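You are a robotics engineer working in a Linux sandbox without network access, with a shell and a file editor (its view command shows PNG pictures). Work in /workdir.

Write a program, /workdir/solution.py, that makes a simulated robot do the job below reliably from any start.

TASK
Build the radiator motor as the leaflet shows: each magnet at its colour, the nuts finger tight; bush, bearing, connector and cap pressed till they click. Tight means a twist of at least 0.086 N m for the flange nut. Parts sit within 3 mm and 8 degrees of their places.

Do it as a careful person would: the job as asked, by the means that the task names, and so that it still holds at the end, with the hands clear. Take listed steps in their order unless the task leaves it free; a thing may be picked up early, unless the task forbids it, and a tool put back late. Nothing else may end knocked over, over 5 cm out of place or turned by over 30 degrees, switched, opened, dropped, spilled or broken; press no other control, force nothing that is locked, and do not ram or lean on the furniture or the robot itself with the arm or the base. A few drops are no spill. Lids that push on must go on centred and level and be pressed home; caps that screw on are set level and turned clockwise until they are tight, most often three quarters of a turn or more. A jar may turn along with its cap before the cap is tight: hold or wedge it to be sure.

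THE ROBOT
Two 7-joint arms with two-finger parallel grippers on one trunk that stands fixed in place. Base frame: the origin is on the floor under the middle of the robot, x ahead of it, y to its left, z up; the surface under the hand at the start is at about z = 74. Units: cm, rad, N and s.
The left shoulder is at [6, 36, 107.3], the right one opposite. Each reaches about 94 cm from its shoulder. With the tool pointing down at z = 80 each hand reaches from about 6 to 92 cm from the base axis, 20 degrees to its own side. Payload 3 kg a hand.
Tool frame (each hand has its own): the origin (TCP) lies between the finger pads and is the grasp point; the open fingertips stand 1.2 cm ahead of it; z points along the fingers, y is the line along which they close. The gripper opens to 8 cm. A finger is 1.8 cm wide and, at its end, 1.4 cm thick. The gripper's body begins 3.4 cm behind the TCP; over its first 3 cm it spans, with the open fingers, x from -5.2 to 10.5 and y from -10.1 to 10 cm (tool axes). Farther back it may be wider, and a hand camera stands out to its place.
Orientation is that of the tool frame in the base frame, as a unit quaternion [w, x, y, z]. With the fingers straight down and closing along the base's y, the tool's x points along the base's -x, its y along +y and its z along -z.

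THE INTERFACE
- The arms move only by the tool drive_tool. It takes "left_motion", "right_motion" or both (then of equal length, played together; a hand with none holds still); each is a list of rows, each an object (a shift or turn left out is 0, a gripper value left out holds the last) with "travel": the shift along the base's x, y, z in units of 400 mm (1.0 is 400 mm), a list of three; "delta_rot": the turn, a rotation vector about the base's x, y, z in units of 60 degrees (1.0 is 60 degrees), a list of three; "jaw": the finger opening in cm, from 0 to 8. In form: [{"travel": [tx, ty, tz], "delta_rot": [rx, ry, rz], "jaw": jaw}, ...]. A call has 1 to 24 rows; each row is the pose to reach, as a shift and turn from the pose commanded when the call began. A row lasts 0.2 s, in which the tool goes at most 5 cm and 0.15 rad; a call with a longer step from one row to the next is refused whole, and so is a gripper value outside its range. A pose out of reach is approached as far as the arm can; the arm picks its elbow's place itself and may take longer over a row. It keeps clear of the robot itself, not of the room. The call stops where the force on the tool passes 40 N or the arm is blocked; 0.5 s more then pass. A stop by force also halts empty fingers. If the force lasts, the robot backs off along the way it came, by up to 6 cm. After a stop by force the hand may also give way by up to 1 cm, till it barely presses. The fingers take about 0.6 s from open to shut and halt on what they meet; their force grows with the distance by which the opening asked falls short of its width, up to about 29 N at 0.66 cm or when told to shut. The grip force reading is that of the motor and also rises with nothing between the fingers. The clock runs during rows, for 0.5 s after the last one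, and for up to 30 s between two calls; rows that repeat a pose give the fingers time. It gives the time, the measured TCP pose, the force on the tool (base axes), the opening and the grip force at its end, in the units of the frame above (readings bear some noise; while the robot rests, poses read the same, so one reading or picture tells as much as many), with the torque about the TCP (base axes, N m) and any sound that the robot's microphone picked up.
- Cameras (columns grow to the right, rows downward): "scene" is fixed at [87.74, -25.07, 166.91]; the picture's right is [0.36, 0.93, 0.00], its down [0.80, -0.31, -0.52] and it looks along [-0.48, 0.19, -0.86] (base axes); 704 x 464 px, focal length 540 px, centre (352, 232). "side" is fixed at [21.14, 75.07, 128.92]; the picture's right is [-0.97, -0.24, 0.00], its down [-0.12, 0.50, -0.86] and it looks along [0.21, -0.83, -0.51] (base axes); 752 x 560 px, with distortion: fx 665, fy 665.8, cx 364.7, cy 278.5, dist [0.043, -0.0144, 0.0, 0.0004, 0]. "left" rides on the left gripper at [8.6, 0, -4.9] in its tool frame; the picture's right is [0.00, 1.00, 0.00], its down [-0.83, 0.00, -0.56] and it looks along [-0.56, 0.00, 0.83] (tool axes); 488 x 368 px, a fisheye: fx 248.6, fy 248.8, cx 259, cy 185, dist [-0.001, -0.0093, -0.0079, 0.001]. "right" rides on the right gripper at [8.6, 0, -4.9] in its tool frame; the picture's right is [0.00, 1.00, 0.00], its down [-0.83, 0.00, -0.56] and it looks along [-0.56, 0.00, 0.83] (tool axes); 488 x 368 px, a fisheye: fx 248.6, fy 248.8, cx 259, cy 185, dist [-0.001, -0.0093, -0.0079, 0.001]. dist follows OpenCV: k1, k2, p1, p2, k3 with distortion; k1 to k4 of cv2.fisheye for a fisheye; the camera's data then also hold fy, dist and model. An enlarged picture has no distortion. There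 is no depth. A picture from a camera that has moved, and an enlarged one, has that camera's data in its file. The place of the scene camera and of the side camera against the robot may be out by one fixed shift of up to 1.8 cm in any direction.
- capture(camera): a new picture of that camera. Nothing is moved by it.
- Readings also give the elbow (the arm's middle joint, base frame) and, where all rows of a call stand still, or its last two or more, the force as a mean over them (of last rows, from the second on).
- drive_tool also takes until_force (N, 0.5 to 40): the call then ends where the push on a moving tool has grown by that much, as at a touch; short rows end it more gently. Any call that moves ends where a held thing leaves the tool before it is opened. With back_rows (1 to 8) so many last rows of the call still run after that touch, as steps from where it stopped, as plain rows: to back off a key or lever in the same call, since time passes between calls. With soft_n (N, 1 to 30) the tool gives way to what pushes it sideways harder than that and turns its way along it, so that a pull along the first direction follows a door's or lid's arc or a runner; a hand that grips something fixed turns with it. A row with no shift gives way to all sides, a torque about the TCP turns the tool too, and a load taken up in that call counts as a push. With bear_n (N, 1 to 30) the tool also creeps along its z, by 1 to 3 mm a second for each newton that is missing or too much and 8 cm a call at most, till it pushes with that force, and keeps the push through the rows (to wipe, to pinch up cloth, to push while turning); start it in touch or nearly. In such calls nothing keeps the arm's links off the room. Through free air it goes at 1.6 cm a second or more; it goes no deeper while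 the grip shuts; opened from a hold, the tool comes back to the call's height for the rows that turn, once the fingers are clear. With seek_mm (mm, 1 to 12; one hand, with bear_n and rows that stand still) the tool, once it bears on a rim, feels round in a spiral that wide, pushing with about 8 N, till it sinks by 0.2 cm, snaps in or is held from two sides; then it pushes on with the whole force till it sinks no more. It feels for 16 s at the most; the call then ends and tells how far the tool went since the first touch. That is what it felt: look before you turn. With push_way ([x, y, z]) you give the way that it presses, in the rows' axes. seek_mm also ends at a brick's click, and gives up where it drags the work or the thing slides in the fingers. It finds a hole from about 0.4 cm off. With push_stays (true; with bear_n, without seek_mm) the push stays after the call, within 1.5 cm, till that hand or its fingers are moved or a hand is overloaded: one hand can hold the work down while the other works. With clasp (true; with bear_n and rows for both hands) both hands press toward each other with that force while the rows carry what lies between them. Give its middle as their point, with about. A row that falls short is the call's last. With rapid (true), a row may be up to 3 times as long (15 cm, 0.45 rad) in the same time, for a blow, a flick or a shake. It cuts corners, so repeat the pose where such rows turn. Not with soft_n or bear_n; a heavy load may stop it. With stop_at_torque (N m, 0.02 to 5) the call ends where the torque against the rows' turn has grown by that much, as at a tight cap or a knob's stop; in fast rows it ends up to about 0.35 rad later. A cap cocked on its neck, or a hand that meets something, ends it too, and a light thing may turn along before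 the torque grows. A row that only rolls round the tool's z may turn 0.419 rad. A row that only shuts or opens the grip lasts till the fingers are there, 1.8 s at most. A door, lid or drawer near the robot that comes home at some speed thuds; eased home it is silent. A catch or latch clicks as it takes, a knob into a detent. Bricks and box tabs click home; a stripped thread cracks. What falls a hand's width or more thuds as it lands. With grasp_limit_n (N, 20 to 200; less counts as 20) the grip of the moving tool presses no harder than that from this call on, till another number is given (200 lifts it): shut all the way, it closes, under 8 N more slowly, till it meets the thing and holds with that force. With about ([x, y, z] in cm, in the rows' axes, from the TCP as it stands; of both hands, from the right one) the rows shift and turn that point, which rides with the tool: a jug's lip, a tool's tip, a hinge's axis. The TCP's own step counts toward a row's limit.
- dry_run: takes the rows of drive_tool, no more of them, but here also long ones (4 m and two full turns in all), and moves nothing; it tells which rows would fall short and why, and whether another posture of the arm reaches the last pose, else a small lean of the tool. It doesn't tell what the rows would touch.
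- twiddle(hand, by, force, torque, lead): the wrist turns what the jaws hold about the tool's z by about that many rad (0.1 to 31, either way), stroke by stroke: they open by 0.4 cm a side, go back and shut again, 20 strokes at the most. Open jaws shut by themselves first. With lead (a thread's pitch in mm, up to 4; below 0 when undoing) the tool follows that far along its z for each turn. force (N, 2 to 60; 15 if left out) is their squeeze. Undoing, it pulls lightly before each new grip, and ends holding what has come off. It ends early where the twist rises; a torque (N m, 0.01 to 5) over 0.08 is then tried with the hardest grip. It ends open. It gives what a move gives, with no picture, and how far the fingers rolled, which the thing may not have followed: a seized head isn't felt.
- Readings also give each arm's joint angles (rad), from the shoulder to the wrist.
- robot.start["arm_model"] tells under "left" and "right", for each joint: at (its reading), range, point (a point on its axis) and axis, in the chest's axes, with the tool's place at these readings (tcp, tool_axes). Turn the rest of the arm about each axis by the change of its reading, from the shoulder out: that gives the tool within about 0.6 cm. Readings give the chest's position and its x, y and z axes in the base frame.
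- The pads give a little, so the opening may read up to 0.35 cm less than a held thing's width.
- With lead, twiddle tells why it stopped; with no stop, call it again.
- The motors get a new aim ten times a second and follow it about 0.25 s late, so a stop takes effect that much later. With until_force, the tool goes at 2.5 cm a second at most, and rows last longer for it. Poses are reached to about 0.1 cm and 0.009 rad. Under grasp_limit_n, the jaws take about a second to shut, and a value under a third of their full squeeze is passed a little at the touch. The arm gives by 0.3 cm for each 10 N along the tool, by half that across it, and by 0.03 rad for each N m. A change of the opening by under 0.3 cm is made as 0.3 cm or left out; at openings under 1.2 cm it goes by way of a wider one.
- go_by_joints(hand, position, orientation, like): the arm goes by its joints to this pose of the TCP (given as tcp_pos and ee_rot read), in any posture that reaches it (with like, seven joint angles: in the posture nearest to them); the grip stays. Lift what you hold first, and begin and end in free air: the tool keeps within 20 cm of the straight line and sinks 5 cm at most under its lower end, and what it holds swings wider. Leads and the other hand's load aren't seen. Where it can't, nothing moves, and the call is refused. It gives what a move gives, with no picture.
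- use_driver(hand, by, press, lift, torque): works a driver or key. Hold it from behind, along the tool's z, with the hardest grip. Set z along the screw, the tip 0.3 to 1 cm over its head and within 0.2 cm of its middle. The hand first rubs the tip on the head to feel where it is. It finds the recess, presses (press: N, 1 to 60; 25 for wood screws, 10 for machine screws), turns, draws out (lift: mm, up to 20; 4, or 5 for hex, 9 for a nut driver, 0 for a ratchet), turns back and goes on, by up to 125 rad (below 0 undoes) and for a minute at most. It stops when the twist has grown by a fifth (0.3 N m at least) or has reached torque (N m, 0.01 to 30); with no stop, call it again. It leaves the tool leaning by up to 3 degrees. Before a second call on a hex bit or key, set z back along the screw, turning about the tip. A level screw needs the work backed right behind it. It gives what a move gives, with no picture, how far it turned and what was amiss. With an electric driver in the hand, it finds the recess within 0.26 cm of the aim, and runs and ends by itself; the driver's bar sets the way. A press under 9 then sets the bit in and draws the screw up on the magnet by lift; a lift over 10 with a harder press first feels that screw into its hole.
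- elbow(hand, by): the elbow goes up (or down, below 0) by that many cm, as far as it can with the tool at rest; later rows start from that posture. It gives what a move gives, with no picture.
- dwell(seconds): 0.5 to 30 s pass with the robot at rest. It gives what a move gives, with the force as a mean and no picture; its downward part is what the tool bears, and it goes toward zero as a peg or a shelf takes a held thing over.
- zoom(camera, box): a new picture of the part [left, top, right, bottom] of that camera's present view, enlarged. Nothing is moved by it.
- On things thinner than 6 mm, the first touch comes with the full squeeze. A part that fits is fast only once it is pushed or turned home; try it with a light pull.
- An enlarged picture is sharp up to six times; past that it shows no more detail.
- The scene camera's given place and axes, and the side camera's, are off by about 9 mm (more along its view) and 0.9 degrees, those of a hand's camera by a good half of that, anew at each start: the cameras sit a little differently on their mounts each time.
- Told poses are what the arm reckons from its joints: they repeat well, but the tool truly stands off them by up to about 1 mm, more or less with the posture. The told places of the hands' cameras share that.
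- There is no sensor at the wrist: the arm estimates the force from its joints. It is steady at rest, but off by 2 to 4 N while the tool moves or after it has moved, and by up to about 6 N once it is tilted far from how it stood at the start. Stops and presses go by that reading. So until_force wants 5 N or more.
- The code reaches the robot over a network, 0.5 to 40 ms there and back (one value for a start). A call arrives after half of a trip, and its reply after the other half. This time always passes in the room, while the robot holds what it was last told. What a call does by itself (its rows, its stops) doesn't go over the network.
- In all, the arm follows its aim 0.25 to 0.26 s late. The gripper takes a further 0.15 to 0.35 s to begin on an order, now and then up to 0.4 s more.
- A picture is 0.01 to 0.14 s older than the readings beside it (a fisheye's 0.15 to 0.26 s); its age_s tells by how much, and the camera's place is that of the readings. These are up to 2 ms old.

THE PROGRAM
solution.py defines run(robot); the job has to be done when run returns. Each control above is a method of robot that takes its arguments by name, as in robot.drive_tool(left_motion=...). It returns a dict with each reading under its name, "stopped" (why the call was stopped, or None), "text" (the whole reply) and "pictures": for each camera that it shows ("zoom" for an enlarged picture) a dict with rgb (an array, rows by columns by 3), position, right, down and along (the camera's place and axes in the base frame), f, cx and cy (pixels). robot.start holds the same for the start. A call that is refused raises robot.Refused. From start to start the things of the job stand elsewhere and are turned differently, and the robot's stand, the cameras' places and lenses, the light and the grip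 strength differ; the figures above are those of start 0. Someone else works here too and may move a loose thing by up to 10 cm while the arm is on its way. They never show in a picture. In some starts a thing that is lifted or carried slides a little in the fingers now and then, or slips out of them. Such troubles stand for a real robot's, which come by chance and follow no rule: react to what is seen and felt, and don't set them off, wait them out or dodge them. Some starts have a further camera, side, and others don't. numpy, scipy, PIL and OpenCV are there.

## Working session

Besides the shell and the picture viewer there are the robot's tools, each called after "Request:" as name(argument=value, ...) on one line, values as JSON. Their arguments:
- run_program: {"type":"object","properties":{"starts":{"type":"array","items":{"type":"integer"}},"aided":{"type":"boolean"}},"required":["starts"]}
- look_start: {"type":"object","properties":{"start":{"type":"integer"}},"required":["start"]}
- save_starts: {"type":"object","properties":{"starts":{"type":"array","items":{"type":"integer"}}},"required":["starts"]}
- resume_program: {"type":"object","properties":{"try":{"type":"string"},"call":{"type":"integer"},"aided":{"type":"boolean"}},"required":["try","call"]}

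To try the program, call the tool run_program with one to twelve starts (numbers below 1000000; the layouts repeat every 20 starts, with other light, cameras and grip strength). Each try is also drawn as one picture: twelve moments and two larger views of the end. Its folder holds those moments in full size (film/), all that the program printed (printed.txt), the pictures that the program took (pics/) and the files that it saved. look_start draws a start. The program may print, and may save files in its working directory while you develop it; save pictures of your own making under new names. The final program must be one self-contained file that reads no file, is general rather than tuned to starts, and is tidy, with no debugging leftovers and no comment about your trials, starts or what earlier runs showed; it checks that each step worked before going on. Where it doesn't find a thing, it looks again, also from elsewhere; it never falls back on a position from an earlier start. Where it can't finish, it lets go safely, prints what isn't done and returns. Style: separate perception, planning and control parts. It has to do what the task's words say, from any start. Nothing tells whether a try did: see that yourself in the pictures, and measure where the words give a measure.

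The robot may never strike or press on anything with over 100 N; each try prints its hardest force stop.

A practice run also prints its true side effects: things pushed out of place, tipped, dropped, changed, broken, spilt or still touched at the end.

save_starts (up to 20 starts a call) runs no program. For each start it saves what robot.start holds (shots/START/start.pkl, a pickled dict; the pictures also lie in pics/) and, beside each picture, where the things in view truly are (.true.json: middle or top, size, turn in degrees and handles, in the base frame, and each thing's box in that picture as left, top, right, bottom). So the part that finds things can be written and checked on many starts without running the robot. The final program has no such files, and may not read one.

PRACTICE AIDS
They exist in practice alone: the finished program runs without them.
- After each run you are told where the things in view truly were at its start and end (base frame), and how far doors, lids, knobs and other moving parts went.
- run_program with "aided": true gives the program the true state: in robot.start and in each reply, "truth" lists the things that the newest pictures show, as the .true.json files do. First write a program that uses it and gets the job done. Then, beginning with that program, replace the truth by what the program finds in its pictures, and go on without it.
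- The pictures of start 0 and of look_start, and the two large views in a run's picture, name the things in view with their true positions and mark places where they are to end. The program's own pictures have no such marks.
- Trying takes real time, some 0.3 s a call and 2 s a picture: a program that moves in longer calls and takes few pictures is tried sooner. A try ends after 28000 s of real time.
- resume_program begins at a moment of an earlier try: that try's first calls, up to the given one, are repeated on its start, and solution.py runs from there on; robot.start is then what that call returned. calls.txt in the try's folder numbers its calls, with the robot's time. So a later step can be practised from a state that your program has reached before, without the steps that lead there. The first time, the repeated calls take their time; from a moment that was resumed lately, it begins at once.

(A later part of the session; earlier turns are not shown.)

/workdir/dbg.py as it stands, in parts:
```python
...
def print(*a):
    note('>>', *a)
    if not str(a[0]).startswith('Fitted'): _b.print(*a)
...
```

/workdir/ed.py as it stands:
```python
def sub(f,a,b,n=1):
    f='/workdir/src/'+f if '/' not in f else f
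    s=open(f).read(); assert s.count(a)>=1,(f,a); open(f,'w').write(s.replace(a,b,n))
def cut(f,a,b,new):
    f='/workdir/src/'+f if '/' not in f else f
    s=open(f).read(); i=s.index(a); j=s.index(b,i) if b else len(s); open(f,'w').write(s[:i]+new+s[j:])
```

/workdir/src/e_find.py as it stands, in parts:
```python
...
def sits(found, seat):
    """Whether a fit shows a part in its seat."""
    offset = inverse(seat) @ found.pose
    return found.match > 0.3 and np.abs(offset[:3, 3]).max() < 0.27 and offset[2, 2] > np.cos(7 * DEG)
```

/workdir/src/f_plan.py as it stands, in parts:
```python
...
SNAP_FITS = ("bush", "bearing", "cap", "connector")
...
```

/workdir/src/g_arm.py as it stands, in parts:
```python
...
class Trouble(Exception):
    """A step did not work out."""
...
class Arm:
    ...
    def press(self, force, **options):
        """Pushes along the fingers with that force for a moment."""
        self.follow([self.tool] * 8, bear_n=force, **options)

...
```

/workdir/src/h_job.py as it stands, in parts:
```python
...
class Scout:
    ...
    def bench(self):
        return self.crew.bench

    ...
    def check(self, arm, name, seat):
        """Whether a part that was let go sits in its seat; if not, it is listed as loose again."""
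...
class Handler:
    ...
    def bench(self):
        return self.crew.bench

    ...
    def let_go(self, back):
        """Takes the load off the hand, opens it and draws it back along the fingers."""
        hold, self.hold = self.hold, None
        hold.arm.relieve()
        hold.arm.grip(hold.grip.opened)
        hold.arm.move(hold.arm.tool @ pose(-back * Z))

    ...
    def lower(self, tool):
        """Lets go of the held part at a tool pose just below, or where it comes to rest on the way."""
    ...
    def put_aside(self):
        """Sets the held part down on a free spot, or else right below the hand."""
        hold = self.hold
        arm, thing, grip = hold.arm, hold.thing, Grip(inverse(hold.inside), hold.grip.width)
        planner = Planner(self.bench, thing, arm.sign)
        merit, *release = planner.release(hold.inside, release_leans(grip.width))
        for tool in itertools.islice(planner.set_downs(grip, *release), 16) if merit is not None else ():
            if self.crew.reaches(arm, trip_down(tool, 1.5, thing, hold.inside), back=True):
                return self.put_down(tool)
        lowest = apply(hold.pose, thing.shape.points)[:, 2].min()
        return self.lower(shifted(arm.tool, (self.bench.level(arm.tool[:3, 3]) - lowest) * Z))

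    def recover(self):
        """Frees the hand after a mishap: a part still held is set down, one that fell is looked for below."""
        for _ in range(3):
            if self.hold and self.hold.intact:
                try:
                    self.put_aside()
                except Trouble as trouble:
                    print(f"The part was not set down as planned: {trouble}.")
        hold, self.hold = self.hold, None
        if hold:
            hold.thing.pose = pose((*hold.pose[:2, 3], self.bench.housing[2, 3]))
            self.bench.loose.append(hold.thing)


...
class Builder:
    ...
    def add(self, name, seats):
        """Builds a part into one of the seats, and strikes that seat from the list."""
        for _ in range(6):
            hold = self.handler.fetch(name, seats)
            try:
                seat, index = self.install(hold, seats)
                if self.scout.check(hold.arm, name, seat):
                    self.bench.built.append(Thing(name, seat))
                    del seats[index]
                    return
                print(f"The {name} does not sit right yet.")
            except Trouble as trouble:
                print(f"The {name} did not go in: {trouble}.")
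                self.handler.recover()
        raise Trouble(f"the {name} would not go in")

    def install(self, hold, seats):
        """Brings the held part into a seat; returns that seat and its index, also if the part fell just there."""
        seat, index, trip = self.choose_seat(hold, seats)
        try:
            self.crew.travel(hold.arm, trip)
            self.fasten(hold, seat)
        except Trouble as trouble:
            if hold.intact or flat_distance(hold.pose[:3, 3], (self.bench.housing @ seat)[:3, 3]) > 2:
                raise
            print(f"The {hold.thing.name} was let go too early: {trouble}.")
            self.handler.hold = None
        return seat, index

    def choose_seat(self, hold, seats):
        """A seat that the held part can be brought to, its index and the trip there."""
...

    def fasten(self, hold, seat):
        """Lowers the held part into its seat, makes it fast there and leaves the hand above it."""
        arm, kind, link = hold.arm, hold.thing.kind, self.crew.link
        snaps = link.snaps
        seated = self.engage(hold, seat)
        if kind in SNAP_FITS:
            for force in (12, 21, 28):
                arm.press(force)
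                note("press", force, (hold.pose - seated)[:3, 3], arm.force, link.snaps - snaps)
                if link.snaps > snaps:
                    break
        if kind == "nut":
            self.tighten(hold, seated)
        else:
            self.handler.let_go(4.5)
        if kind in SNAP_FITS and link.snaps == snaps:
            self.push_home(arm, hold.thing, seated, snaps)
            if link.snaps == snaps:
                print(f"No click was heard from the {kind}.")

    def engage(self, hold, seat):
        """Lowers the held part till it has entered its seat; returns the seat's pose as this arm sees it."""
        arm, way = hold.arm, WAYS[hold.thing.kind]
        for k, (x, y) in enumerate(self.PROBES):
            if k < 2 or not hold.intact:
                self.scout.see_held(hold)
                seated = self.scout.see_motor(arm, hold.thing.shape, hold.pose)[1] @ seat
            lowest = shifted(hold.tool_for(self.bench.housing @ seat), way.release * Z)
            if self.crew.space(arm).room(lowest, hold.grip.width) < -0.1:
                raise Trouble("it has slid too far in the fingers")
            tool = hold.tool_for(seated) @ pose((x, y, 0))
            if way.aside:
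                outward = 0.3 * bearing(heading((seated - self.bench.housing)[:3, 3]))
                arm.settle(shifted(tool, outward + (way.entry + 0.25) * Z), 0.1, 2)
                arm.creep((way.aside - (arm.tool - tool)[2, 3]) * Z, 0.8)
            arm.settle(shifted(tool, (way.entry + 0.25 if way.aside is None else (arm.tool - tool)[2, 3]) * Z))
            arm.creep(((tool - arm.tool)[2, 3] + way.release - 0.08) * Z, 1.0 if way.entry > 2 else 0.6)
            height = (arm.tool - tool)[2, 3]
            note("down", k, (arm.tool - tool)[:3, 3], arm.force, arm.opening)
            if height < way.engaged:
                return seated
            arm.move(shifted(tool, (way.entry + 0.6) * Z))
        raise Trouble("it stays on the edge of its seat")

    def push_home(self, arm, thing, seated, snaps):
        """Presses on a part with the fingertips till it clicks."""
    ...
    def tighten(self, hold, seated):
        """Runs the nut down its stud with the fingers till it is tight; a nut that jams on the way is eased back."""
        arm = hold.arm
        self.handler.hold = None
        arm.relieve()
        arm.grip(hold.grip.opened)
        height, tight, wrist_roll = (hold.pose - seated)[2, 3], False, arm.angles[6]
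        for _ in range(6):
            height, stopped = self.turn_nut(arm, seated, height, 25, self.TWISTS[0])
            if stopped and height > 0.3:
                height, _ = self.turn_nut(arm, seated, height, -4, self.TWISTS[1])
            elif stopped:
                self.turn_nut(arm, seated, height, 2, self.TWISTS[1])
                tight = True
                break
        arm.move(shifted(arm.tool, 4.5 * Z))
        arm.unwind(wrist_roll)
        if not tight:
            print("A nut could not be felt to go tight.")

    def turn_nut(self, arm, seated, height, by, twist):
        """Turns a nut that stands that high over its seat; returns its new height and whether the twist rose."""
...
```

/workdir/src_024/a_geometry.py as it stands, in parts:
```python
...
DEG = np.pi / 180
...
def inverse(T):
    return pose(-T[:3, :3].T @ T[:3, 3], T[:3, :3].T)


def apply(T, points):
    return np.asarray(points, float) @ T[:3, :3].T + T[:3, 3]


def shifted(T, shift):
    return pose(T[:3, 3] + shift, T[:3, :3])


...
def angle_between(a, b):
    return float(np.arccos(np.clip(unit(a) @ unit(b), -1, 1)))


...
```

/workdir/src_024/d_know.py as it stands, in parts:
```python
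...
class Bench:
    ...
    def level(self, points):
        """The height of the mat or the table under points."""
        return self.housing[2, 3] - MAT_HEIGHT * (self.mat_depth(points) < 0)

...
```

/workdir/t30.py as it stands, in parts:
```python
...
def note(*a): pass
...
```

```bash
cd /workdir && cat src/g_arm.py; cat final.sh mk.sh t12.sh
```

```text
# =============================================================================
# Control: one arm
# =============================================================================

STIFFNESS = 32  # N per cm, along the tool


class Trouble(Exception):
    """A step did not work out."""


class Link:
    """The robot's controls, keeping the newest readings."""

    def __init__(self, robot):
        self.robot, self.readings = robot, robot.start
        self.snaps = 0

    def call(self, control, **arguments):
        try:
            reply = getattr(self.robot, control)(**arguments)
        except self.robot.Refused as refusal:
            raise Trouble(f"{control} was refused: {refusal}") from refusal
        if "left_tcp_pos" in reply:
            self.readings = reply
        self.snaps += bool(re.search("heard:.*(snap|click)", reply["text"]))
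        return reply


class Arm:
    """Moves one hand and takes pictures with its camera."""

    def __init__(self, link, side):
        self.link, self.side = link, side
        self.sign = 1 if side == "left" else -1
        self.lens = link.readings["pictures"].get(side) or link.call("capture", camera=side)["pictures"][side]
        chest = pose(link.readings["chest position"], np.transpose(link.readings["chest axes"]))
        self.linkage = Linkage(link.robot.start["arm_model"][side], chest, self.sign)
        self.mount = MOUNT
        self.offset = np.zeros(3)  # from the told TCP to the one that the camera's told place implies
        self.bias = np.zeros(3)  # from this arm's reckoning to the frame shared by both arms
        self.trail = []  # the poses along which the last trip ended

    def read(self, name):
        return self.link.readings[f"{self.side}_{name}"]

    @property
    def tool(self):
        w, x, y, z = self.read("ee_rot")
        return pose(self.read("tcp_pos") + self.offset + self.bias, Rotation.from_quat([x, y, z, w]).as_matrix())

    @property
    def yaw(self):
        return wrist_angles(self.tool, self.sign)[0]

    @property
    def angles(self):
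        return np.array(self.read("joint angles"))

    @property
    def opening(self):
        return self.read("opening")

    @property
    def force(self):
        return np.array(self.read("force"))

    def rows(self, poses, start, jaw=None):
        rows, before = [], np.zeros(3)
        for T in poses:
            twist = turn_of(T[:3, :3] @ start[:3, :3].T)
            before = min((twist, twist - 2 * np.pi * unit(twist)), key=lambda t: np.linalg.norm(t - before))
            rows.append({"travel": ((T - start)[:3, 3] / 40).tolist(), "delta_rot": (before / (60 * DEG)).tolist()})
        return {f"{self.side}_motion": rows if jaw is None else [dict(row, jaw=float(jaw)) for row in rows]}

    def follow(self, poses, jaw=None, **options):
        """Drives through the poses, one to a row; returns why it was stopped, if it was."""
        start = self.tool
        for first in range(0, len(poses), 24):
            chunk = poses[first:first + 24]
            stopped = self.link.call("drive_tool", **self.rows(chunk, start, jaw), **options)["stopped"]
            if stopped:
                return stopped
            start = chunk[-1]
        return None

    def move(self, *targets, jaw=None):
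        """Goes through free air along straight legs and comes to rest at the last target."""
        self.go(path((self.tool,) + targets, self.sign) or [targets[-1]], jaw)

    def go(self, poses, jaw=None):
        """Goes through free air along the poses and comes to rest at the last one."""
        target = poses[-1]
        stopped = self.follow(straight_line(self.tool, poses[0], self.sign, 3.0, 0.1) + poses[1:] + [target], jaw)
        if stopped:
            raise Trouble(f"the {self.side} arm was stopped: {stopped}")
        if self.error(target)[0] > 0.25:
            self.follow(straight_line(self.tool, target, self.sign, 1.0), until_force=10)
        distance, angle = self.error(target)
        if distance > 1.0 or angle > 0.1:
            raise Trouble(f"the {self.side} arm fell short by {distance:.1f} cm and {angle:.2f} rad")

    def retrace(self):
        """Goes back along the trail, from its present height on."""
        height, poses, self.trail = self.tool[2, 3], self.trail[::-1], []
        self.go(list(itertools.dropwhile(lambda T: T[2, 3] < height - 0.2, poses)) or poses[-1:])

    def swing(self, tool, posture):
        """Goes by the joints to a tool pose, in the posture nearest to the given one."""
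        x, y, z, w = Rotation.from_matrix(tool[:3, :3]).as_quat().tolist()
        self.link.call("go_by_joints", hand=self.side, position=(tool[:3, 3] - self.offset - self.bias).tolist(),
                       orientation=[w, x, y, z], like=posture.tolist())
        note("swung", self.side, self.read("elbow"), self.angles, self.angles - posture, np.round(self.error(tool), 2))

    def unwind(self, angle):
        """Rolls the tool about its z till the last joint is back near that angle."""
        axis = self.linkage.frames(self.angles)[2][6]
        by = 0.85 * (angle - self.angles[6]) * np.sign(axis @ self.tool[:3, 2])
        self.follow([self.tool @ spin(a) for a in np.linspace(0, by, int(abs(by) / 0.25) + 2)[1:]])

    def error(self, target):
        return (np.linalg.norm((target - self.tool)[:3, 3]),
                np.linalg.norm(turn_of(target[:3, :3] @ self.tool[:3, :3].T)))

    def settle(self, target, tolerance=0.035, tries=4):
        """Works off what is left between the tool and a target close by."""
        for k in range(tries):
            shift = (target - self.tool)[:3, 3]
            twist = turn_of(target[:3, :3] @ self.tool[:3, :3].T)
            if np.hypot(*shift[:2]) < tolerance and abs(shift[2]) < 2 * tolerance and np.linalg.norm(twist) < 0.007:
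                break
            self.follow([nudged(self.tool, np.r_[shift, twist] * (0.8 if k else 1.0))])

    def creep(self, shift, speed=1.5, force=8):
        """Moves slowly by shift until something resists; returns whether the whole way was made."""
        start, length = self.tool, np.linalg.norm(shift)
        count = int(np.ceil(length / (0.2 * speed))) or 1
        stopped = self.follow([shifted(start, shift * (k + 1) / count) for k in range(count)], until_force=force)
        return not stopped and (self.tool - start)[:3, 3] @ unit(shift) > length - 0.2

    def press(self, force, **options):
        """Pushes along the fingers with that force for a moment."""
        self.follow([self.tool] * 8, bear_n=force, **options)

    def relieve(self):
        """Takes back the push that is still stored in the arm's give."""
        if self.force[2] > 5:
            self.follow([shifted(self.tool, (self.force[2] - 3) / STIFFNESS * Z)])

    def grip(self, opening):
        self.follow([self.tool] * 2, jaw=opening)

    def grasp(self, opening):
        """Closes the fingers gently till they meet a part, then at full strength."""
        for limit in (20, 200):
            self.follow([self.tool] * 2, jaw=opening, grasp_limit_n=limit)

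    def reaches(self, *targets):
        """Whether the arm could go through these poses from where it stands."""
        poses = []
        for start, target in zip((self.tool,) + targets, targets):
            poses += straight_line(start, target, self.sign, 60, 1.5)
        return "fall short" not in self.link.call("dry_run", **self.rows(poses[:24], self.tool))["text"]

    def look(self, point, half):
        """An enlarged picture that reaches half (cm) to all sides of a point."""
        local = apply(inverse(self.tool @ self.mount), point)
        angle = angle_between(local, Z)
        middle = vec(self.lens["cx"], self.lens["cy"]) + self.lens["f"] * angle * unit(local[:2])
        height, width = self.lens["rgb"].shape[:2]
        reach = np.clip(self.lens["f"] * np.arctan(half / np.linalg.norm(local)), 30, height / 2)
        middle = np.clip(middle, 12, (width - 12, height - 12))
        box = np.clip(np.r_[middle - reach, middle + reach], 0, (width, height, width, height))
        picture = self.link.call("zoom", camera=self.side, box=box.tolist())["pictures"]["zoom"]
        view = View(picture, self.mount, self.opening, self.bias)
        self.offset += 0.6 * (view.tool - self.tool)[:3, 3]
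        return view
cat src/*.py | grep -v -E '^ *note(_[a-z]+)?\(' > final.py
python3 - <<'P'
import ast,re
s=open('final.py').read(); t=ast.parse(s)
print(len(s.splitlines()),'lines; longest',max(map(len,s.splitlines())))
names=[n.id for n in ast.walk(t) if isinstance(n,ast.Name) and isinstance(n.ctx,ast.Load)]+[n.attr for n in ast.walk(t) if isinstance(n,ast.Attribute) and isinstance(n.ctx,ast.Load)]
defs=[n.name for n in ast.walk(t) if isinstance(n,(ast.FunctionDef,ast.ClassDef))]+[n.id for n in ast.walk(t) if isinstance(n,ast.Name) and isinstance(n.ctx,ast.Store)]+[n.attr for n in ast.walk(t) if isinstance(n,ast.Attribute) and isinstance(n.ctx,ast.Store)]
print('unused',sorted({d for d in defs if d not in names}))
for f in ast.walk(t):
    if isinstance(f,ast.FunctionDef):
        L={n.id for n in ast.walk(f) if isinstance(n,ast.Name) and isinstance(n.ctx,ast.Load)}
        S={n.id for n in ast.walk(f) if isinstance(n,ast.Name) and isinstance(n.ctx,ast.Store)}|{a.arg for a in f.args.args}|{n.name for n in ast.walk(f) if isinstance(n,ast.ExceptHandler) and n.name}
        if S-L-{'_','self'}: print('local unused',f.name,S-L-{'_','self'})
import builtins
known=set(defs)|set(dir(builtins))|{a.arg for n in ast.walk(t) if isinstance(n,ast.arguments) for a in n.args+[x for x in (n.vararg,n.kwarg) if x]}|{(a.asname or a.name) for n in ast.walk(t) if isinstance(n,(ast.Import,ast.ImportFrom)) for a in n.names}|{n.name for n in ast.walk(t) if isinstance(n,ast.ExceptHandler)}
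print('undefined',{n.id for n in ast.walk(t) if isinstance(n,ast.Name)}-known)
P
python3 -c "import final"
cat src/*.py dbg.py $1 > solution.py; python3 -c "import solution"
(python3 t12.py 20 21 22 23 24 > /tmp/a.txt 2>&1 & python3 t12.py 25 26 27 28 29 > /tmp/b.txt 2>&1; wait); cat /tmp/a.txt /tmp/b.txt | grep -v "^stand up" | cut -c1-200 | awk '/^no way/{c++; if(c>2) next} !/^no way/{if(c>2) print "  ..." c; c=0} {print}'
```

```bash
cd /workdir && sed -n 295,450p src/h_job.py
```

```text
    def see_held(self, hold):
        """Updates the pose of a part in the hand."""
        arm, shape = hold.arm, hold.thing.shape
        middle = apply(hold.pose, shape.middle)
        view = arm.look(middle, shape.radius + 0.8)
        found = fit_held(view, shape, hold.inside, self.bench.near(middle, 8))
        inside = inverse(view.tool) @ found.pose
        note("held", (inside - hold.inside)[:3, 3], show(inside @ inverse(hold.inside))[3:], round(found.match, 2))
        if found.match < 0.25:
            raise Trouble(f"the {hold.thing.name} is not seen in the hand")
        hold.inside = inside

    def see_motor(self, arm, shape, T):
        """A view of the motor, which a part at T may hide, and the housing's pose in it."""
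        view = arm.look(apply(self.bench.housing, 4 * Z), 8.5)
        found = fit_motor(view, self.bench, [(shape, T)])
        note("motor", show(inverse(self.bench.housing) @ found.pose), round(found.match, 2))
        return view, found.pose if found.match > 0.25 else self.bench.housing

    def check(self, arm, name, seat):
        """Whether a part that was let go sits in its seat; if not, it is listed as loose again."""
        bench, thing = self.bench, Thing(name, self.bench.housing @ seat)
        view, housing = self.see_motor(arm, thing.shape, thing.pose)
        others = [(bench.motor(), housing)]
        found = fit_seated(view, thing.kind, housing @ seat, others)
        note("CHECK", name, show(inverse(housing @ seat) @ found.pose), round(found.match, 2))
        if not sits(found, housing @ seat):
            self.go_over(arm, thing.middle, 20, arm.yaw + np.pi / 2)
            thing.views = [arm.look(thing.middle, thing.shape.radius + 2), view]
            found = fit_perched(thing.views, thing.kind, found.pose, others)
            note("CHECK2", name, show(inverse(housing @ seat) @ found.pose), round(found.match, 2))
        if sits(found, housing @ seat):
            return True
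        if found.match > 0.3:
            thing.pose = found.pose
            bench.loose.append(thing)
        return False


# =============================================================================
# Control: handling parts
# =============================================================================

def trip_down(tool, height, thing, inside):
    """The trip that brings a held thing to that height over the tool pose at which it is to be let go."""
    hang = max(apply(inside, thing.shape.points)[:, 2].max() - TIP, 0)
    return Trip(shifted(tool, height * Z), None, hang, tool)


class Hold:
    """A part in a hand, with its pose in the tool frame."""

    def __init__(self, arm, thing, grip):
        self.arm, self.thing, self.grip = arm, thing, grip
        self.inside = inverse(arm.tool) @ thing.pose

    @property
    def pose(self):
        return self.arm.tool @ self.inside

    @property
    def intact(self):
        least = self.grip.shut + 0.12 if self.thing.kind in SOFT else max(self.grip.width - 0.45, 0.15)
        return least < self.arm.opening < self.grip.width + 0.25

    def tool_for(self, T):
        return T @ inverse(self.inside)


class Handler:
    """Takes parts, sets them upright where needed, and lets them go."""

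    def __init__(self, crew, scout):
        self.crew, self.scout = crew, scout
        self.hold = None
        self.tried = []  # tool poses from which the part has been shoved or could not be taken
        self.placed = []  # tool poses at which it has been set down

    @property
    def bench(self):
        return self.crew.bench

    def fetch(self, name, seats):
        """Takes a part of that name with a grip in which it can go to one of the seats."""
        thing, failures, self.tried, self.placed = None, 0, [], []
        for _ in range(30):
            candidates, tool = [thing] if thing else self.scout.find(name), None
            try:
                if thing is None:
                    arm, thing = self.single_out(candidates, seats)
                    if thing is None:
                        continue
                arm, grip, set_down = self.plan(arm, thing, seats)
                if grip is None:
                    self.shove(arm, thing)
                    thing = None
                    continue
                tool = thing.pose @ grip.tool
                if self.approach(arm, thing, grip):
                    self.take(arm, thing, grip)
                    if set_down is None:
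                        return self.hold
                    self.put_down(set_down)
                    self.placed.append(set_down)
                    thing = None
            except Trouble as trouble:
                print(f"The {name} has to be taken again: {trouble}.")
                self.recover()
                thing, failures = None, failures + 1
                self.tried += [] if tool is None else [tool]
                if failures > 8:
                    break
        raise Trouble(f"the {name} could not be taken")

    def single_out(self, things, seats):
        """The arm and the part to go for, seen afresh; the part is None if it has gone from its place."""
        middle = self.bench.housing[:3, 3]
        options = []
        for thing in things:
            for rank, arm in enumerate(self.crew.arms_for(thing.middle)):
                grips = Planner(self.bench, thing, arm.sign).direct_grips(seats)
                yaw = wrist_angles(thing.pose @ grips[0][1].tool, arm.sign)[0] if grips else None
                options.append((100 * bool(grips) - 15 * rank - flat_distance(thing.middle, middle), arm, thing, yaw))
        _, arm, thing, yaw = ranked(options)[0]
        if self.bench.on_motor(thing):
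            return self.crew.busy, thing
        return arm, self.scout.inspect(arm, thing, yaw)

    def plan(self, first, thing, seats):
        """The arm, its grip (None if there is none) and, unless the part can go straight on, where to set it down."""
        arms = [first] + [arm for arm in self.crew.arms_for(thing.middle) if arm is not first]
        for shunned, arm in itertools.product((self.tried, []) if self.tried else ([],), arms):
            planner = Planner(self.bench, thing, arm.sign)
            for _, grip in unlike(planner.direct_grips(seats), thing, shunned)[:4]:
                if self.crew.reaches(arm, self.trip_to_grip(arm, thing, grip)):
                    return arm, grip, None
            moves = itertools.islice(self.moves(arm, planner, shunned), 100)
            for grip, tool in preferred(moves, lambda move: self.promising(arm, planner, *move, seats)):
                trips = self.trip_to_grip(arm, thing, grip), trip_down(tool, 1.5, thing, inverse(grip.tool))
                if self.crew.reaches(arm, *trips, back=True):
                    note("stand up", round(grip.width, 2), wrist_angles(thing.pose @ grip.tool, arm.sign) / DEG, tool[:3, 3], wrist_angles(tool, arm.sign) / DEG)
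                    return arm, grip, tool
        return first, None, None

    def moves(self, arm, planner, shunned):
        """Grips within the arm's reach, each with tool poses for letting go that have not been used before."""
        for _, grip, lean, height in unlike(planner.tipping_grips(), planner.thing, shunned)[:20]:
            if self.crew.reaches(arm, self.trip_to_grip(arm, planner.thing, grip)):
                tools = (tool for tool in planner.set_downs(grip, lean, height)
                         if not alike(tool, self.placed, 3, 20 * DEG))
                yield from ((grip, tool) for tool in itertools.islice(tools, 24))

    def promising(self, arm, planner, grip, tool, seats):
        """Whether the arm can go on with a part that it lets go of at that tool pose."""
        thing, grips = planner.prospects(tool @ inverse(grip.tool), seats)
```

```bash
cd /workdir && export OMP_NUM_THREADS=1 && cat > e100.py <<'EOF'
from ed import *
f='src/h_job.py'
sub(f,'''        """Sets the held part down on a free spot, or else right below the hand."""
''','''        """Sets the held part down on a free spot."""
''')
sub(f,'''        lowest = apply(hold.pose, thing.shape.points)[:, 2].min()
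        return self.lower(shifted(arm.tool, (self.bench.level(arm.tool[:3, 3]) - lowest) * Z))
''','''        raise Trouble("there is no free spot within reach")

    def put_below(self):
        """Sets the held part down on whatever is right below it."""
        tool, lowest = self.hold.arm.tool, apply(self.hold.pose, self.hold.thing.shape.points)[:, 2].min()
        self.lower(shifted(tool, (self.bench.level(tool[:3, 3]) - lowest) * Z))
''')
sub(f,'''        for _ in range(3):
            if self.hold and self.hold.intact:
                try:
                    self.put_aside()
''','''        for set_down in (self.put_aside, self.put_aside, self.put_below):
            if self.hold and self.hold.intact:
                try:
                    set_down()
''')
sub(f,'''                seat, index = self.install(hold, seats)
                if self.scout.check(hold.arm, name, seat):
''','''                seat, index, fast = self.install(hold, seats)
                if fast or self.scout.check(hold.arm, name, seat):
''')
sub(f,'''        """Brings the held part into a seat; returns that seat and its index, also if the part fell just there."""
''','''        """Brings the held part into a seat; returns that seat, its index and whether the part proved fast in it.

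        A part that leaves the fingers just over its seat may still have come to sit there.
        """
''')
sub(f,'''            self.fasten(hold, seat)
        except''','''            return seat, index, self.fasten(hold, seat)
        except''')
sub(f,'''            self.handler.hold = None
        return seat, index

''','''            self.handler.hold = None
            return seat, index, False

''')
cut(f,'''    def fasten(self, hold, seat):''','''    def engage(self, hold, seat):''','''    def fasten(self, hold, seat):
        """Lowers the held part into its seat and lets go; returns whether it clicked or was felt to go tight."""
        snaps = self.crew.link.snaps
        seated = self.engage(hold, seat)
        if hold.thing.kind == "nut":
            return self.tighten(hold, seated)
        if hold.thing.kind in SNAP_FITS:
            return self.snap_in(hold, seated, snaps)
        self.handler.let_go(4.5)
        return False

    def snap_in(self, hold, seated, snaps):
        """Presses the held part ever harder till a click is added to that count; returns whether one was."""
        arm, link = hold.arm, self.crew.link
        for force in (12, 21, 28):
            arm.press(force)
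            note("press", force, (hold.pose - seated)[:3, 3], arm.force, link.snaps - snaps)
            if link.snaps > snaps:
                break
        self.handler.let_go(4.5)
        if link.snaps == snaps:
            self.push_home(arm, hold.thing, seated, snaps)
        if link.snaps == snaps:
            print(f"No click was heard from the {hold.thing.name}.")
        return link.snaps > snaps

''')
sub(f,'''        """Runs the nut down its stud with the fingers till it is tight; a nut that jams on the way is eased back."""
''','''        """Runs the nut down its stud, easing it back if it jams on the way; returns whether it went tight."""
''')
sub(f,'''            print("A nut could not be felt to go tight.")
''','''            print("A nut could not be felt to go tight.")
        return tight
''')
EOF
python3 e100.py; cat ed.py; grep -n "def fasten" -A32 src/h_job.py; sh final.sh; grep -h "No click\|could not be felt" runs/02[0-5]*/printed.txt | sort | uniq -c
```

```text
def sub(f,a,b,n=1):
    f='/workdir/src/'+f if '/' not in f else f
    s=open(f).read(); assert s.count(a)>=1,(f,a); open(f,'w').write(s.replace(a,b,n))
def cut(f,a,b,new):
    f='/workdir/src/'+f if '/' not in f else f
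    s=open(f).read(); i=s.index(a); j=s.index(b,i) if b else len(s); open(f,'w').write(s[:i]+new+s[j:])
642:    def fasten(self, hold, seat):
643-        """Lowers the held part into its seat and lets go; returns whether it clicked or was felt to go tight."""
644-        snaps = self.crew.link.snaps
645-        seated = self.engage(hold, seat)
646-        if hold.thing.kind == "nut":
647-            return self.tighten(hold, seated)
648-        if hold.thing.kind in SNAP_FITS:
649-            return self.snap_in(hold, seated, snaps)
650-        self.handler.let_go(4.5)
651-        return False
652-
653-    def snap_in(self, hold, seated, snaps):
654-        """Presses the held part ever harder till a click is added to that count; returns whether one was."""
655-        arm, link = hold.arm, self.crew.link
656-        for force in (12, 21, 28):
657-            arm.press(force)
658-            note("press", force, (hold.pose - seated)[:3, 3], arm.force, link.snaps - snaps)
659-            if link.snaps > snaps:
660-                break
661-        self.handler.let_go(4.5)
662-        if link.snaps == snaps:
663-            self.push_home(arm, hold.thing, seated, snaps)
664-        if link.snaps == snaps:
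665-            print(f"No click was heard from the {hold.thing.name}.")
666-        return link.snaps > snaps
667-
668-    def engage(self, hold, seat):
669-        """Lowers the held part till it has entered its seat; returns the seat's pose as this arm sees it."""
670-        arm, way = hold.arm, WAYS[hold.thing.kind]
671-        for k, (x, y) in enumerate(self.PROBES):
672-            if k < 2 or not hold.intact:
673-                self.scout.see_held(hold)
674-                seated = self.scout.see_motor(arm, hold.thing.shape, hold.pose)[1] @ seat
2653 lines; longest 120
unused ['_', 'run']
undefined set()
```

```bash
cd /workdir && grep -n "def sits" -A12 src/*.py; grep -n "def fit_seated" -A26 src/*.py; cat src/d_know.py; grep -h "CHECK" runs/02[3-5]*/notes.txt | awk '{print $2,$3,$NF}' | head -3; grep -h "CHECK" runs/025_start131/notes.txt
```

```text
src/e_find.py:413:def sits(found, seat):
src/e_find.py-414-    """Whether a fit shows a part in its seat."""
src/e_find.py-415-    offset = inverse(seat) @ found.pose
src/e_find.py-416-    return found.match > 0.3 and np.abs(offset[:3, 3]).max() < 0.27 and offset[2, 2] > np.cos(7 * DEG)
src/e_find.py:392:def fit_seated(view, kind, seat, others):
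src/e_find.py-393-    """The fit of a part that was let go at a seat, and may have stayed above it."""
src/e_find.py-394-    angles = np.arange(0, 60, 15) * DEG if kind == "nut" else [0]
src/e_find.py-395-    fits = [fit([view], SHAPES[kind], shifted(seat @ spin(a), z * Z), (0.08, 0.08, 0.15), (0.04, 0.04, 0.1), 0.12,
src/e_find.py-396-                others, play=0.005) for z in (0, 0.3, 0.6, 0.95) for a in angles]
src/e_find.py-397-    found = max(fits, key=lambda found: found.match)
src/e_find.py-398-    if kind == "brush":  # its holder hides so much of it that a free fit has to be clearly better to count
src/e_find.py-399-        snug = fit([view], SHAPES[kind], seat, (0.08, 0.08, 0.03), (0.01, 0.01, 0.1), 0.12, others, play=0.005)
src/e_find.py-400-        return snug if snug.match > 0.85 * found.match else found
src/e_find.py-401-    return found
src/e_find.py-402-
src/e_find.py-403-
src/e_find.py-404-def fit_perched(views, kind, T, others):
src/e_find.py-405-    """The fit of a part that lies on the motor in any way near pose T."""
src/e_find.py-406-    shape, tilt = SHAPES[kind], 0.5 / SHAPES[kind].radius
src/e_find.py-407-    guesses = [nudged(T, np.r_[0, 0, z, tilt * axis]) for z in (0, 0.5) for axis in (0 * X, X, -X, Y, -Y)]
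src/e_find.py-408-    starts = [guess for _, guess in search(views[0], shape, guesses, 1.2, others)[:4]] + [T]
src/e_find.py-409-    return max((fit(views, shape, start, (0.3, 0.3, 0.3), (0.15, 0.15, 0.15), 0.2, others) for start in starts),
src/e_find.py-410-               key=lambda found: found.evidence)
src/e_find.py-411-
src/e_find.py-412-
src/e_find.py-413-def sits(found, seat):
src/e_find.py-414-    """Whether a fit shows a part in its seat."""
src/e_find.py-415-    offset = inverse(seat) @ found.pose
src/e_find.py-416-    return found.match > 0.3 and np.abs(offset[:3, 3]).max() < 0.27 and offset[2, 2] > np.cos(7 * DEG)


# =============================================================================
# Perception: what is known about the bench
# =============================================================================

COUNTS = {"red magnet": 2, "blue magnet": 2, "brush": 4, "nut": 4}  # of the others there is one each


def overturned(shape, T):
    """The pose in which a shape takes the same room as at T, but the other way up."""
    return T @ pose(2 * shape.middle[2] * Z) @ spin(np.pi, X)


class Thing:
    """A part as it was last seen, with the pictures that showed it."""

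    def __init__(self, name, T, score=0.0, views=()):
        self.name, self.pose, self.score, self.views = name, T, score, list(views)
        self.kind = name.split()[-1]
        self.shape = SHAPES[self.kind]

    @property
    def middle(self):
        return apply(self.pose, self.shape.middle)

    @property
    def tilt(self):
        return angle_between(self.pose[:3, 2], Z)

    def righted(self):
        """The thing with its own z upward, if it is the same either way up."""
        if self.kind in REVERSIBLE and self.tilt > np.pi / 2:
            self.pose = overturned(self.shape, self.pose)
        return self


class Bench:
    """The housing, the parts built into it (in its frame), the leaflet and the things that lie about."""

    def __init__(self, housing, leaflet):
        self.housing, self.leaflet = housing, leaflet
        self.built = [Thing("housing", pose())]
        self.loose = []
        self.puzzles = []  # places of things that stood out but were not recognised

    def unbuilt(self, name):
        """How many parts of that name are not built in yet."""
        return COUNTS.get(name, 1) - sum(thing.name == name for thing in self.built)

    def doubt_surplus(self):
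        """Where more things go by a name than there can be, turns the least certain into puzzles."""
        for name in {thing.name for thing in self.loose}:
            namesakes = ranked((thing.score, thing) for thing in self.loose if thing.name == name)
            for _, thing in namesakes[self.unbuilt(name):]:
                self.loose.remove(thing)
                self.puzzles.append(thing.middle)

    def motor(self):
        return Group((thing.shape, thing.pose) for thing in self.built)

    def local(self, points):
        return apply(inverse(self.housing), points)

    def mat_depth(self, points):
        """How far points lie inside the mat's outline; negative outside."""
        x, y, _ = np.moveaxis(self.local(points), -1, 0)
        return np.min([x - MAT_X[0], MAT_X[1] - x, y - MAT_Y[0], MAT_Y[1] - y], axis=0)

    def level(self, points):
        """The height of the mat or the table under points."""
        return self.housing[2, 3] - MAT_HEIGHT * (self.mat_depth(points) < 0)

    def on_motor(self, thing):
        points = self.local(apply(thing.pose, thing.shape.points))
        return flat_distance(thing.middle, self.housing[:3, 3]) < 7.5 and points[:, 2].min() > 0.2

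    def ground(self):
        return [(TABLE, self.housing), (MAT, self.housing)]

    def fixtures(self):
        """What stays where it is, as (shape, pose) pairs."""
        return ([(thing.shape, self.housing @ thing.pose) for thing in self.built]
                + [(LEAFLET, self.leaflet), (CLOTH, self.housing), (WALL, self.housing)])

    def bodies(self, without=None):
        """Everything that stands on the table or beside it, as (shape, pose) pairs."""
        return self.fixtures() + [(thing.shape, thing.pose) for thing in self.loose if thing is not without]

    def near(self, point, reach, without=None):
        """The bodies that may come within reach of a point."""
        return [(shape, T) for shape, T in self.bodies(without)
                if flat_distance(apply(T, shape.middle), point) < reach + min(shape.radius, 9)]
v38] CHECK 0.63
v44] CHECK 0.78
v50] CHECK 0.82
[155 v46] CHECK bush [-0.04 -0.01  0.09 -0.34  0.91 -0.  ] 0.63
[187 v52] CHECK red magnet [-0.05 -0.04  0.04 -0.49  0.35 -0.17] 0.8
[246 v63] CHECK red magnet [-0.   -0.04  0.06  0.12 -0.03 -0.34] 0.81
[386 v85] CHECK blue magnet [-0.07 -0.01 -0.02 -0.85  0.68  0.95] 0.76
[439 v94] CHECK blue magnet [-0.01 -0.11  0.26 -0.33 -0.55  0.34] 0.76
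[466 v100] CHECK armature [-0.03 -0.01  0.02  0.09 -0.06 -0.  ] 0.68
[508 v109] CHECK plate [ 0.01 -0.01  0.07  0.06  0.11 -0.09] 0.66
[539 v115] CHECK brush [-0.02 -0.04  0.05 -0.43  2.57  0.42] 0.68
[588 v123] CHECK brush [-0.06 -0.03  0.01  0.4   1.12 -0.33] 0.6
[616 v129] CHECK brush [-0.06  0.04  0.09 -0.17 -0.73  1.72] 0.59
[665 v138] CHECK brush [-0.1  -0.03  0.15  0.03  0.36  1.48] 0.65
[711 v147] CHECK spacer [-0.02 -0.    0.02  1.31 -0.51 -0.02] 0.73
[750 v155] CHECK bearing [-0.    0.02  0.    0.23 -0.02 -0.  ] 0.76
[778 v161] CHECK shield [-0.01  0.03  0.01 -0.39 -0.46 -0.01] 0.61
[823 v167] CHECK nut [-0.01 -0.01  0.01 -0.63  0.05 -8.78] 0.55
[863 v173] CHECK nut [ 0.02 -0.01 -0.    0.06 -0.27 -3.16] 0.67
[908 v179] CHECK nut [-0.05  0.04 -0.02  1.31  1.5  17.14] 0.5
[949 v185] CHECK nut [-0.08 -0.    0.1  -0.75  1.92 -6.84] 0.63
[978 v191] CHECK cap [-0.03  0.03  0.1  -0.42  0.01 -0.  ] 0.65
[1045 v202] CHECK connector [-0.09  0.09  0.01  1.9   1.63 -0.52] 0.7
```

```bash
cd /workdir && export OMP_NUM_THREADS=1 && cat > e101.py <<'EOF'
from ed import *
f='src/h_job.py'
sub(f,'''                if fast or self.scout.check(hold.arm, name, seat):
''','''                if self.scout.check(hold.arm, name, seat, 2 if fast else 1):
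''')
sub(f,'''    def check(self, arm, name, seat):
        """Whether a part that was let go sits in its seat; if not, it is listed as loose again."""
''','''    def check(self, arm, name, seat, slack):
        """Whether a part that was let go is seen to sit in its seat; if not, it is listed as loose again."""
''')
sub(f,'''        if not sits(found, housing @ seat):''','''        if not sits(found, housing @ seat, slack):''')
sub(f,'''        if sits(found, housing @ seat):''','''        if sits(found, housing @ seat, slack):''')
f='src/e_find.py'
cut(f,'def sits(',None,'''def sits(found, seat, slack):
    """Whether a fit shows a part in its seat; slack widens the limits, for a part that was felt to be fast."""
    offset = inverse(seat) @ found.pose
    return (found.match > 0.3 and np.abs(offset[:3, 3]).max() < 0.27 * slack
            and angle_between(offset[:3, 2], Z) < 7 * DEG * slack)
''')
EOF
python3 e101.py; sh final.sh; grep -n "sits(" *.py | grep -v "^final\|^solution\|^e[0-9]"; sh t12.sh 2>&1 | tail -40
```

```text
2654 lines; longest 120
unused ['_', 'run']
undefined set()
t39.py:16:            row[dz]=(show(inverse(seat)@free.pose),free.match,free.evidence,sits(free,seat),show(inverse(seat)@snug.pose),snug.match,snug.evidence,sits(snug,seat))
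== 20 [51.98 -2.  ]
no way left [34.992 10.341 86.223] [37.581 14.047 79.533] [ -0. -28.   0.] [ 0.599  0.169  0.165  2.428 -0.154  1.032 -0.112]
no way left [34.992 10.341 86.223] [37.886 14.047 79.622] [ -0. -24.   0.] [ 0.599  0.169  0.165  2.428 -0.154  1.032 -0.112]
  ...9
  MANY red magnet 2
no way right [ 40.548 -14.016  76.365] [ 39.478 -14.314  78.665] [210.  52.   0.] [ 0.815  0.402 -0.237  2.477  0.473  0.561 -2.993]
  MANY connector 2
swings [2, 3] [0.55, 0.64] 37
== 21 [47.1  -2.04]
swings [0, 3] [0.44, 0.67] 27
== 22 [52.17 -1.94]
no way left [34.508  8.157 86.542] [38.094 12.069 79.79 ] [ -0. -24.   0.] [ 0.723  0.186  0.091  2.389 -0.141  1.051 -0.126]
no way left [34.508  8.157 86.542] [37.766 12.069 79.79 ] [ -0. -24.   0.] [ 0.723  0.186  0.091  2.389 -0.141  1.051 -0.126]
  ...9
  MANY blue magnet 2
swings [2, 5] [0.62, 0.75] 31
== 23 [47.22  2.98]
  MANY connector 2
swings [4, 7] [0.65, 0.72] 37
== 24 [47.    3.12]
  MANY blue magnet 2
swings [2, 4] [0.85, 1.11] 17
== 25 [52.14 -1.95]
  MANY brush 2
  MANY connector 2
swings [3, 4] [0.76, 0.65] 32
== 26 [ 52.04 -11.99]
  MANY connector 2
swings [0, 1] [0.53, 0.7] 23
== 27 [47.1   8.01]
swings [2, 2] [1.07, 0.67] 10
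== 28 [47.06  3.11]
no way right [29.003 -6.198 87.001] [ 33.076 -11.736  79.714] [-30. -28.   0.] [ 1.124  0.125 -0.165  2.464 -0.1    1.034 -0.154]
no way right [29.003 -6.198 87.001] [ 33.345 -11.891  79.803] [-30. -24.   0.] [ 1.124  0.125 -0.165  2.464 -0.1    1.034 -0.154]
  ...4
  MANY connector 2
swings [2, 3] [0.64, 0.86] 26
== 29 [52.14 -2.07]
swings [0, 5] [0.58, 0.84] 24
```

```bash
cd /workdir && sh mk.sh && cp -r src src_026
```

```text
(no output)
```

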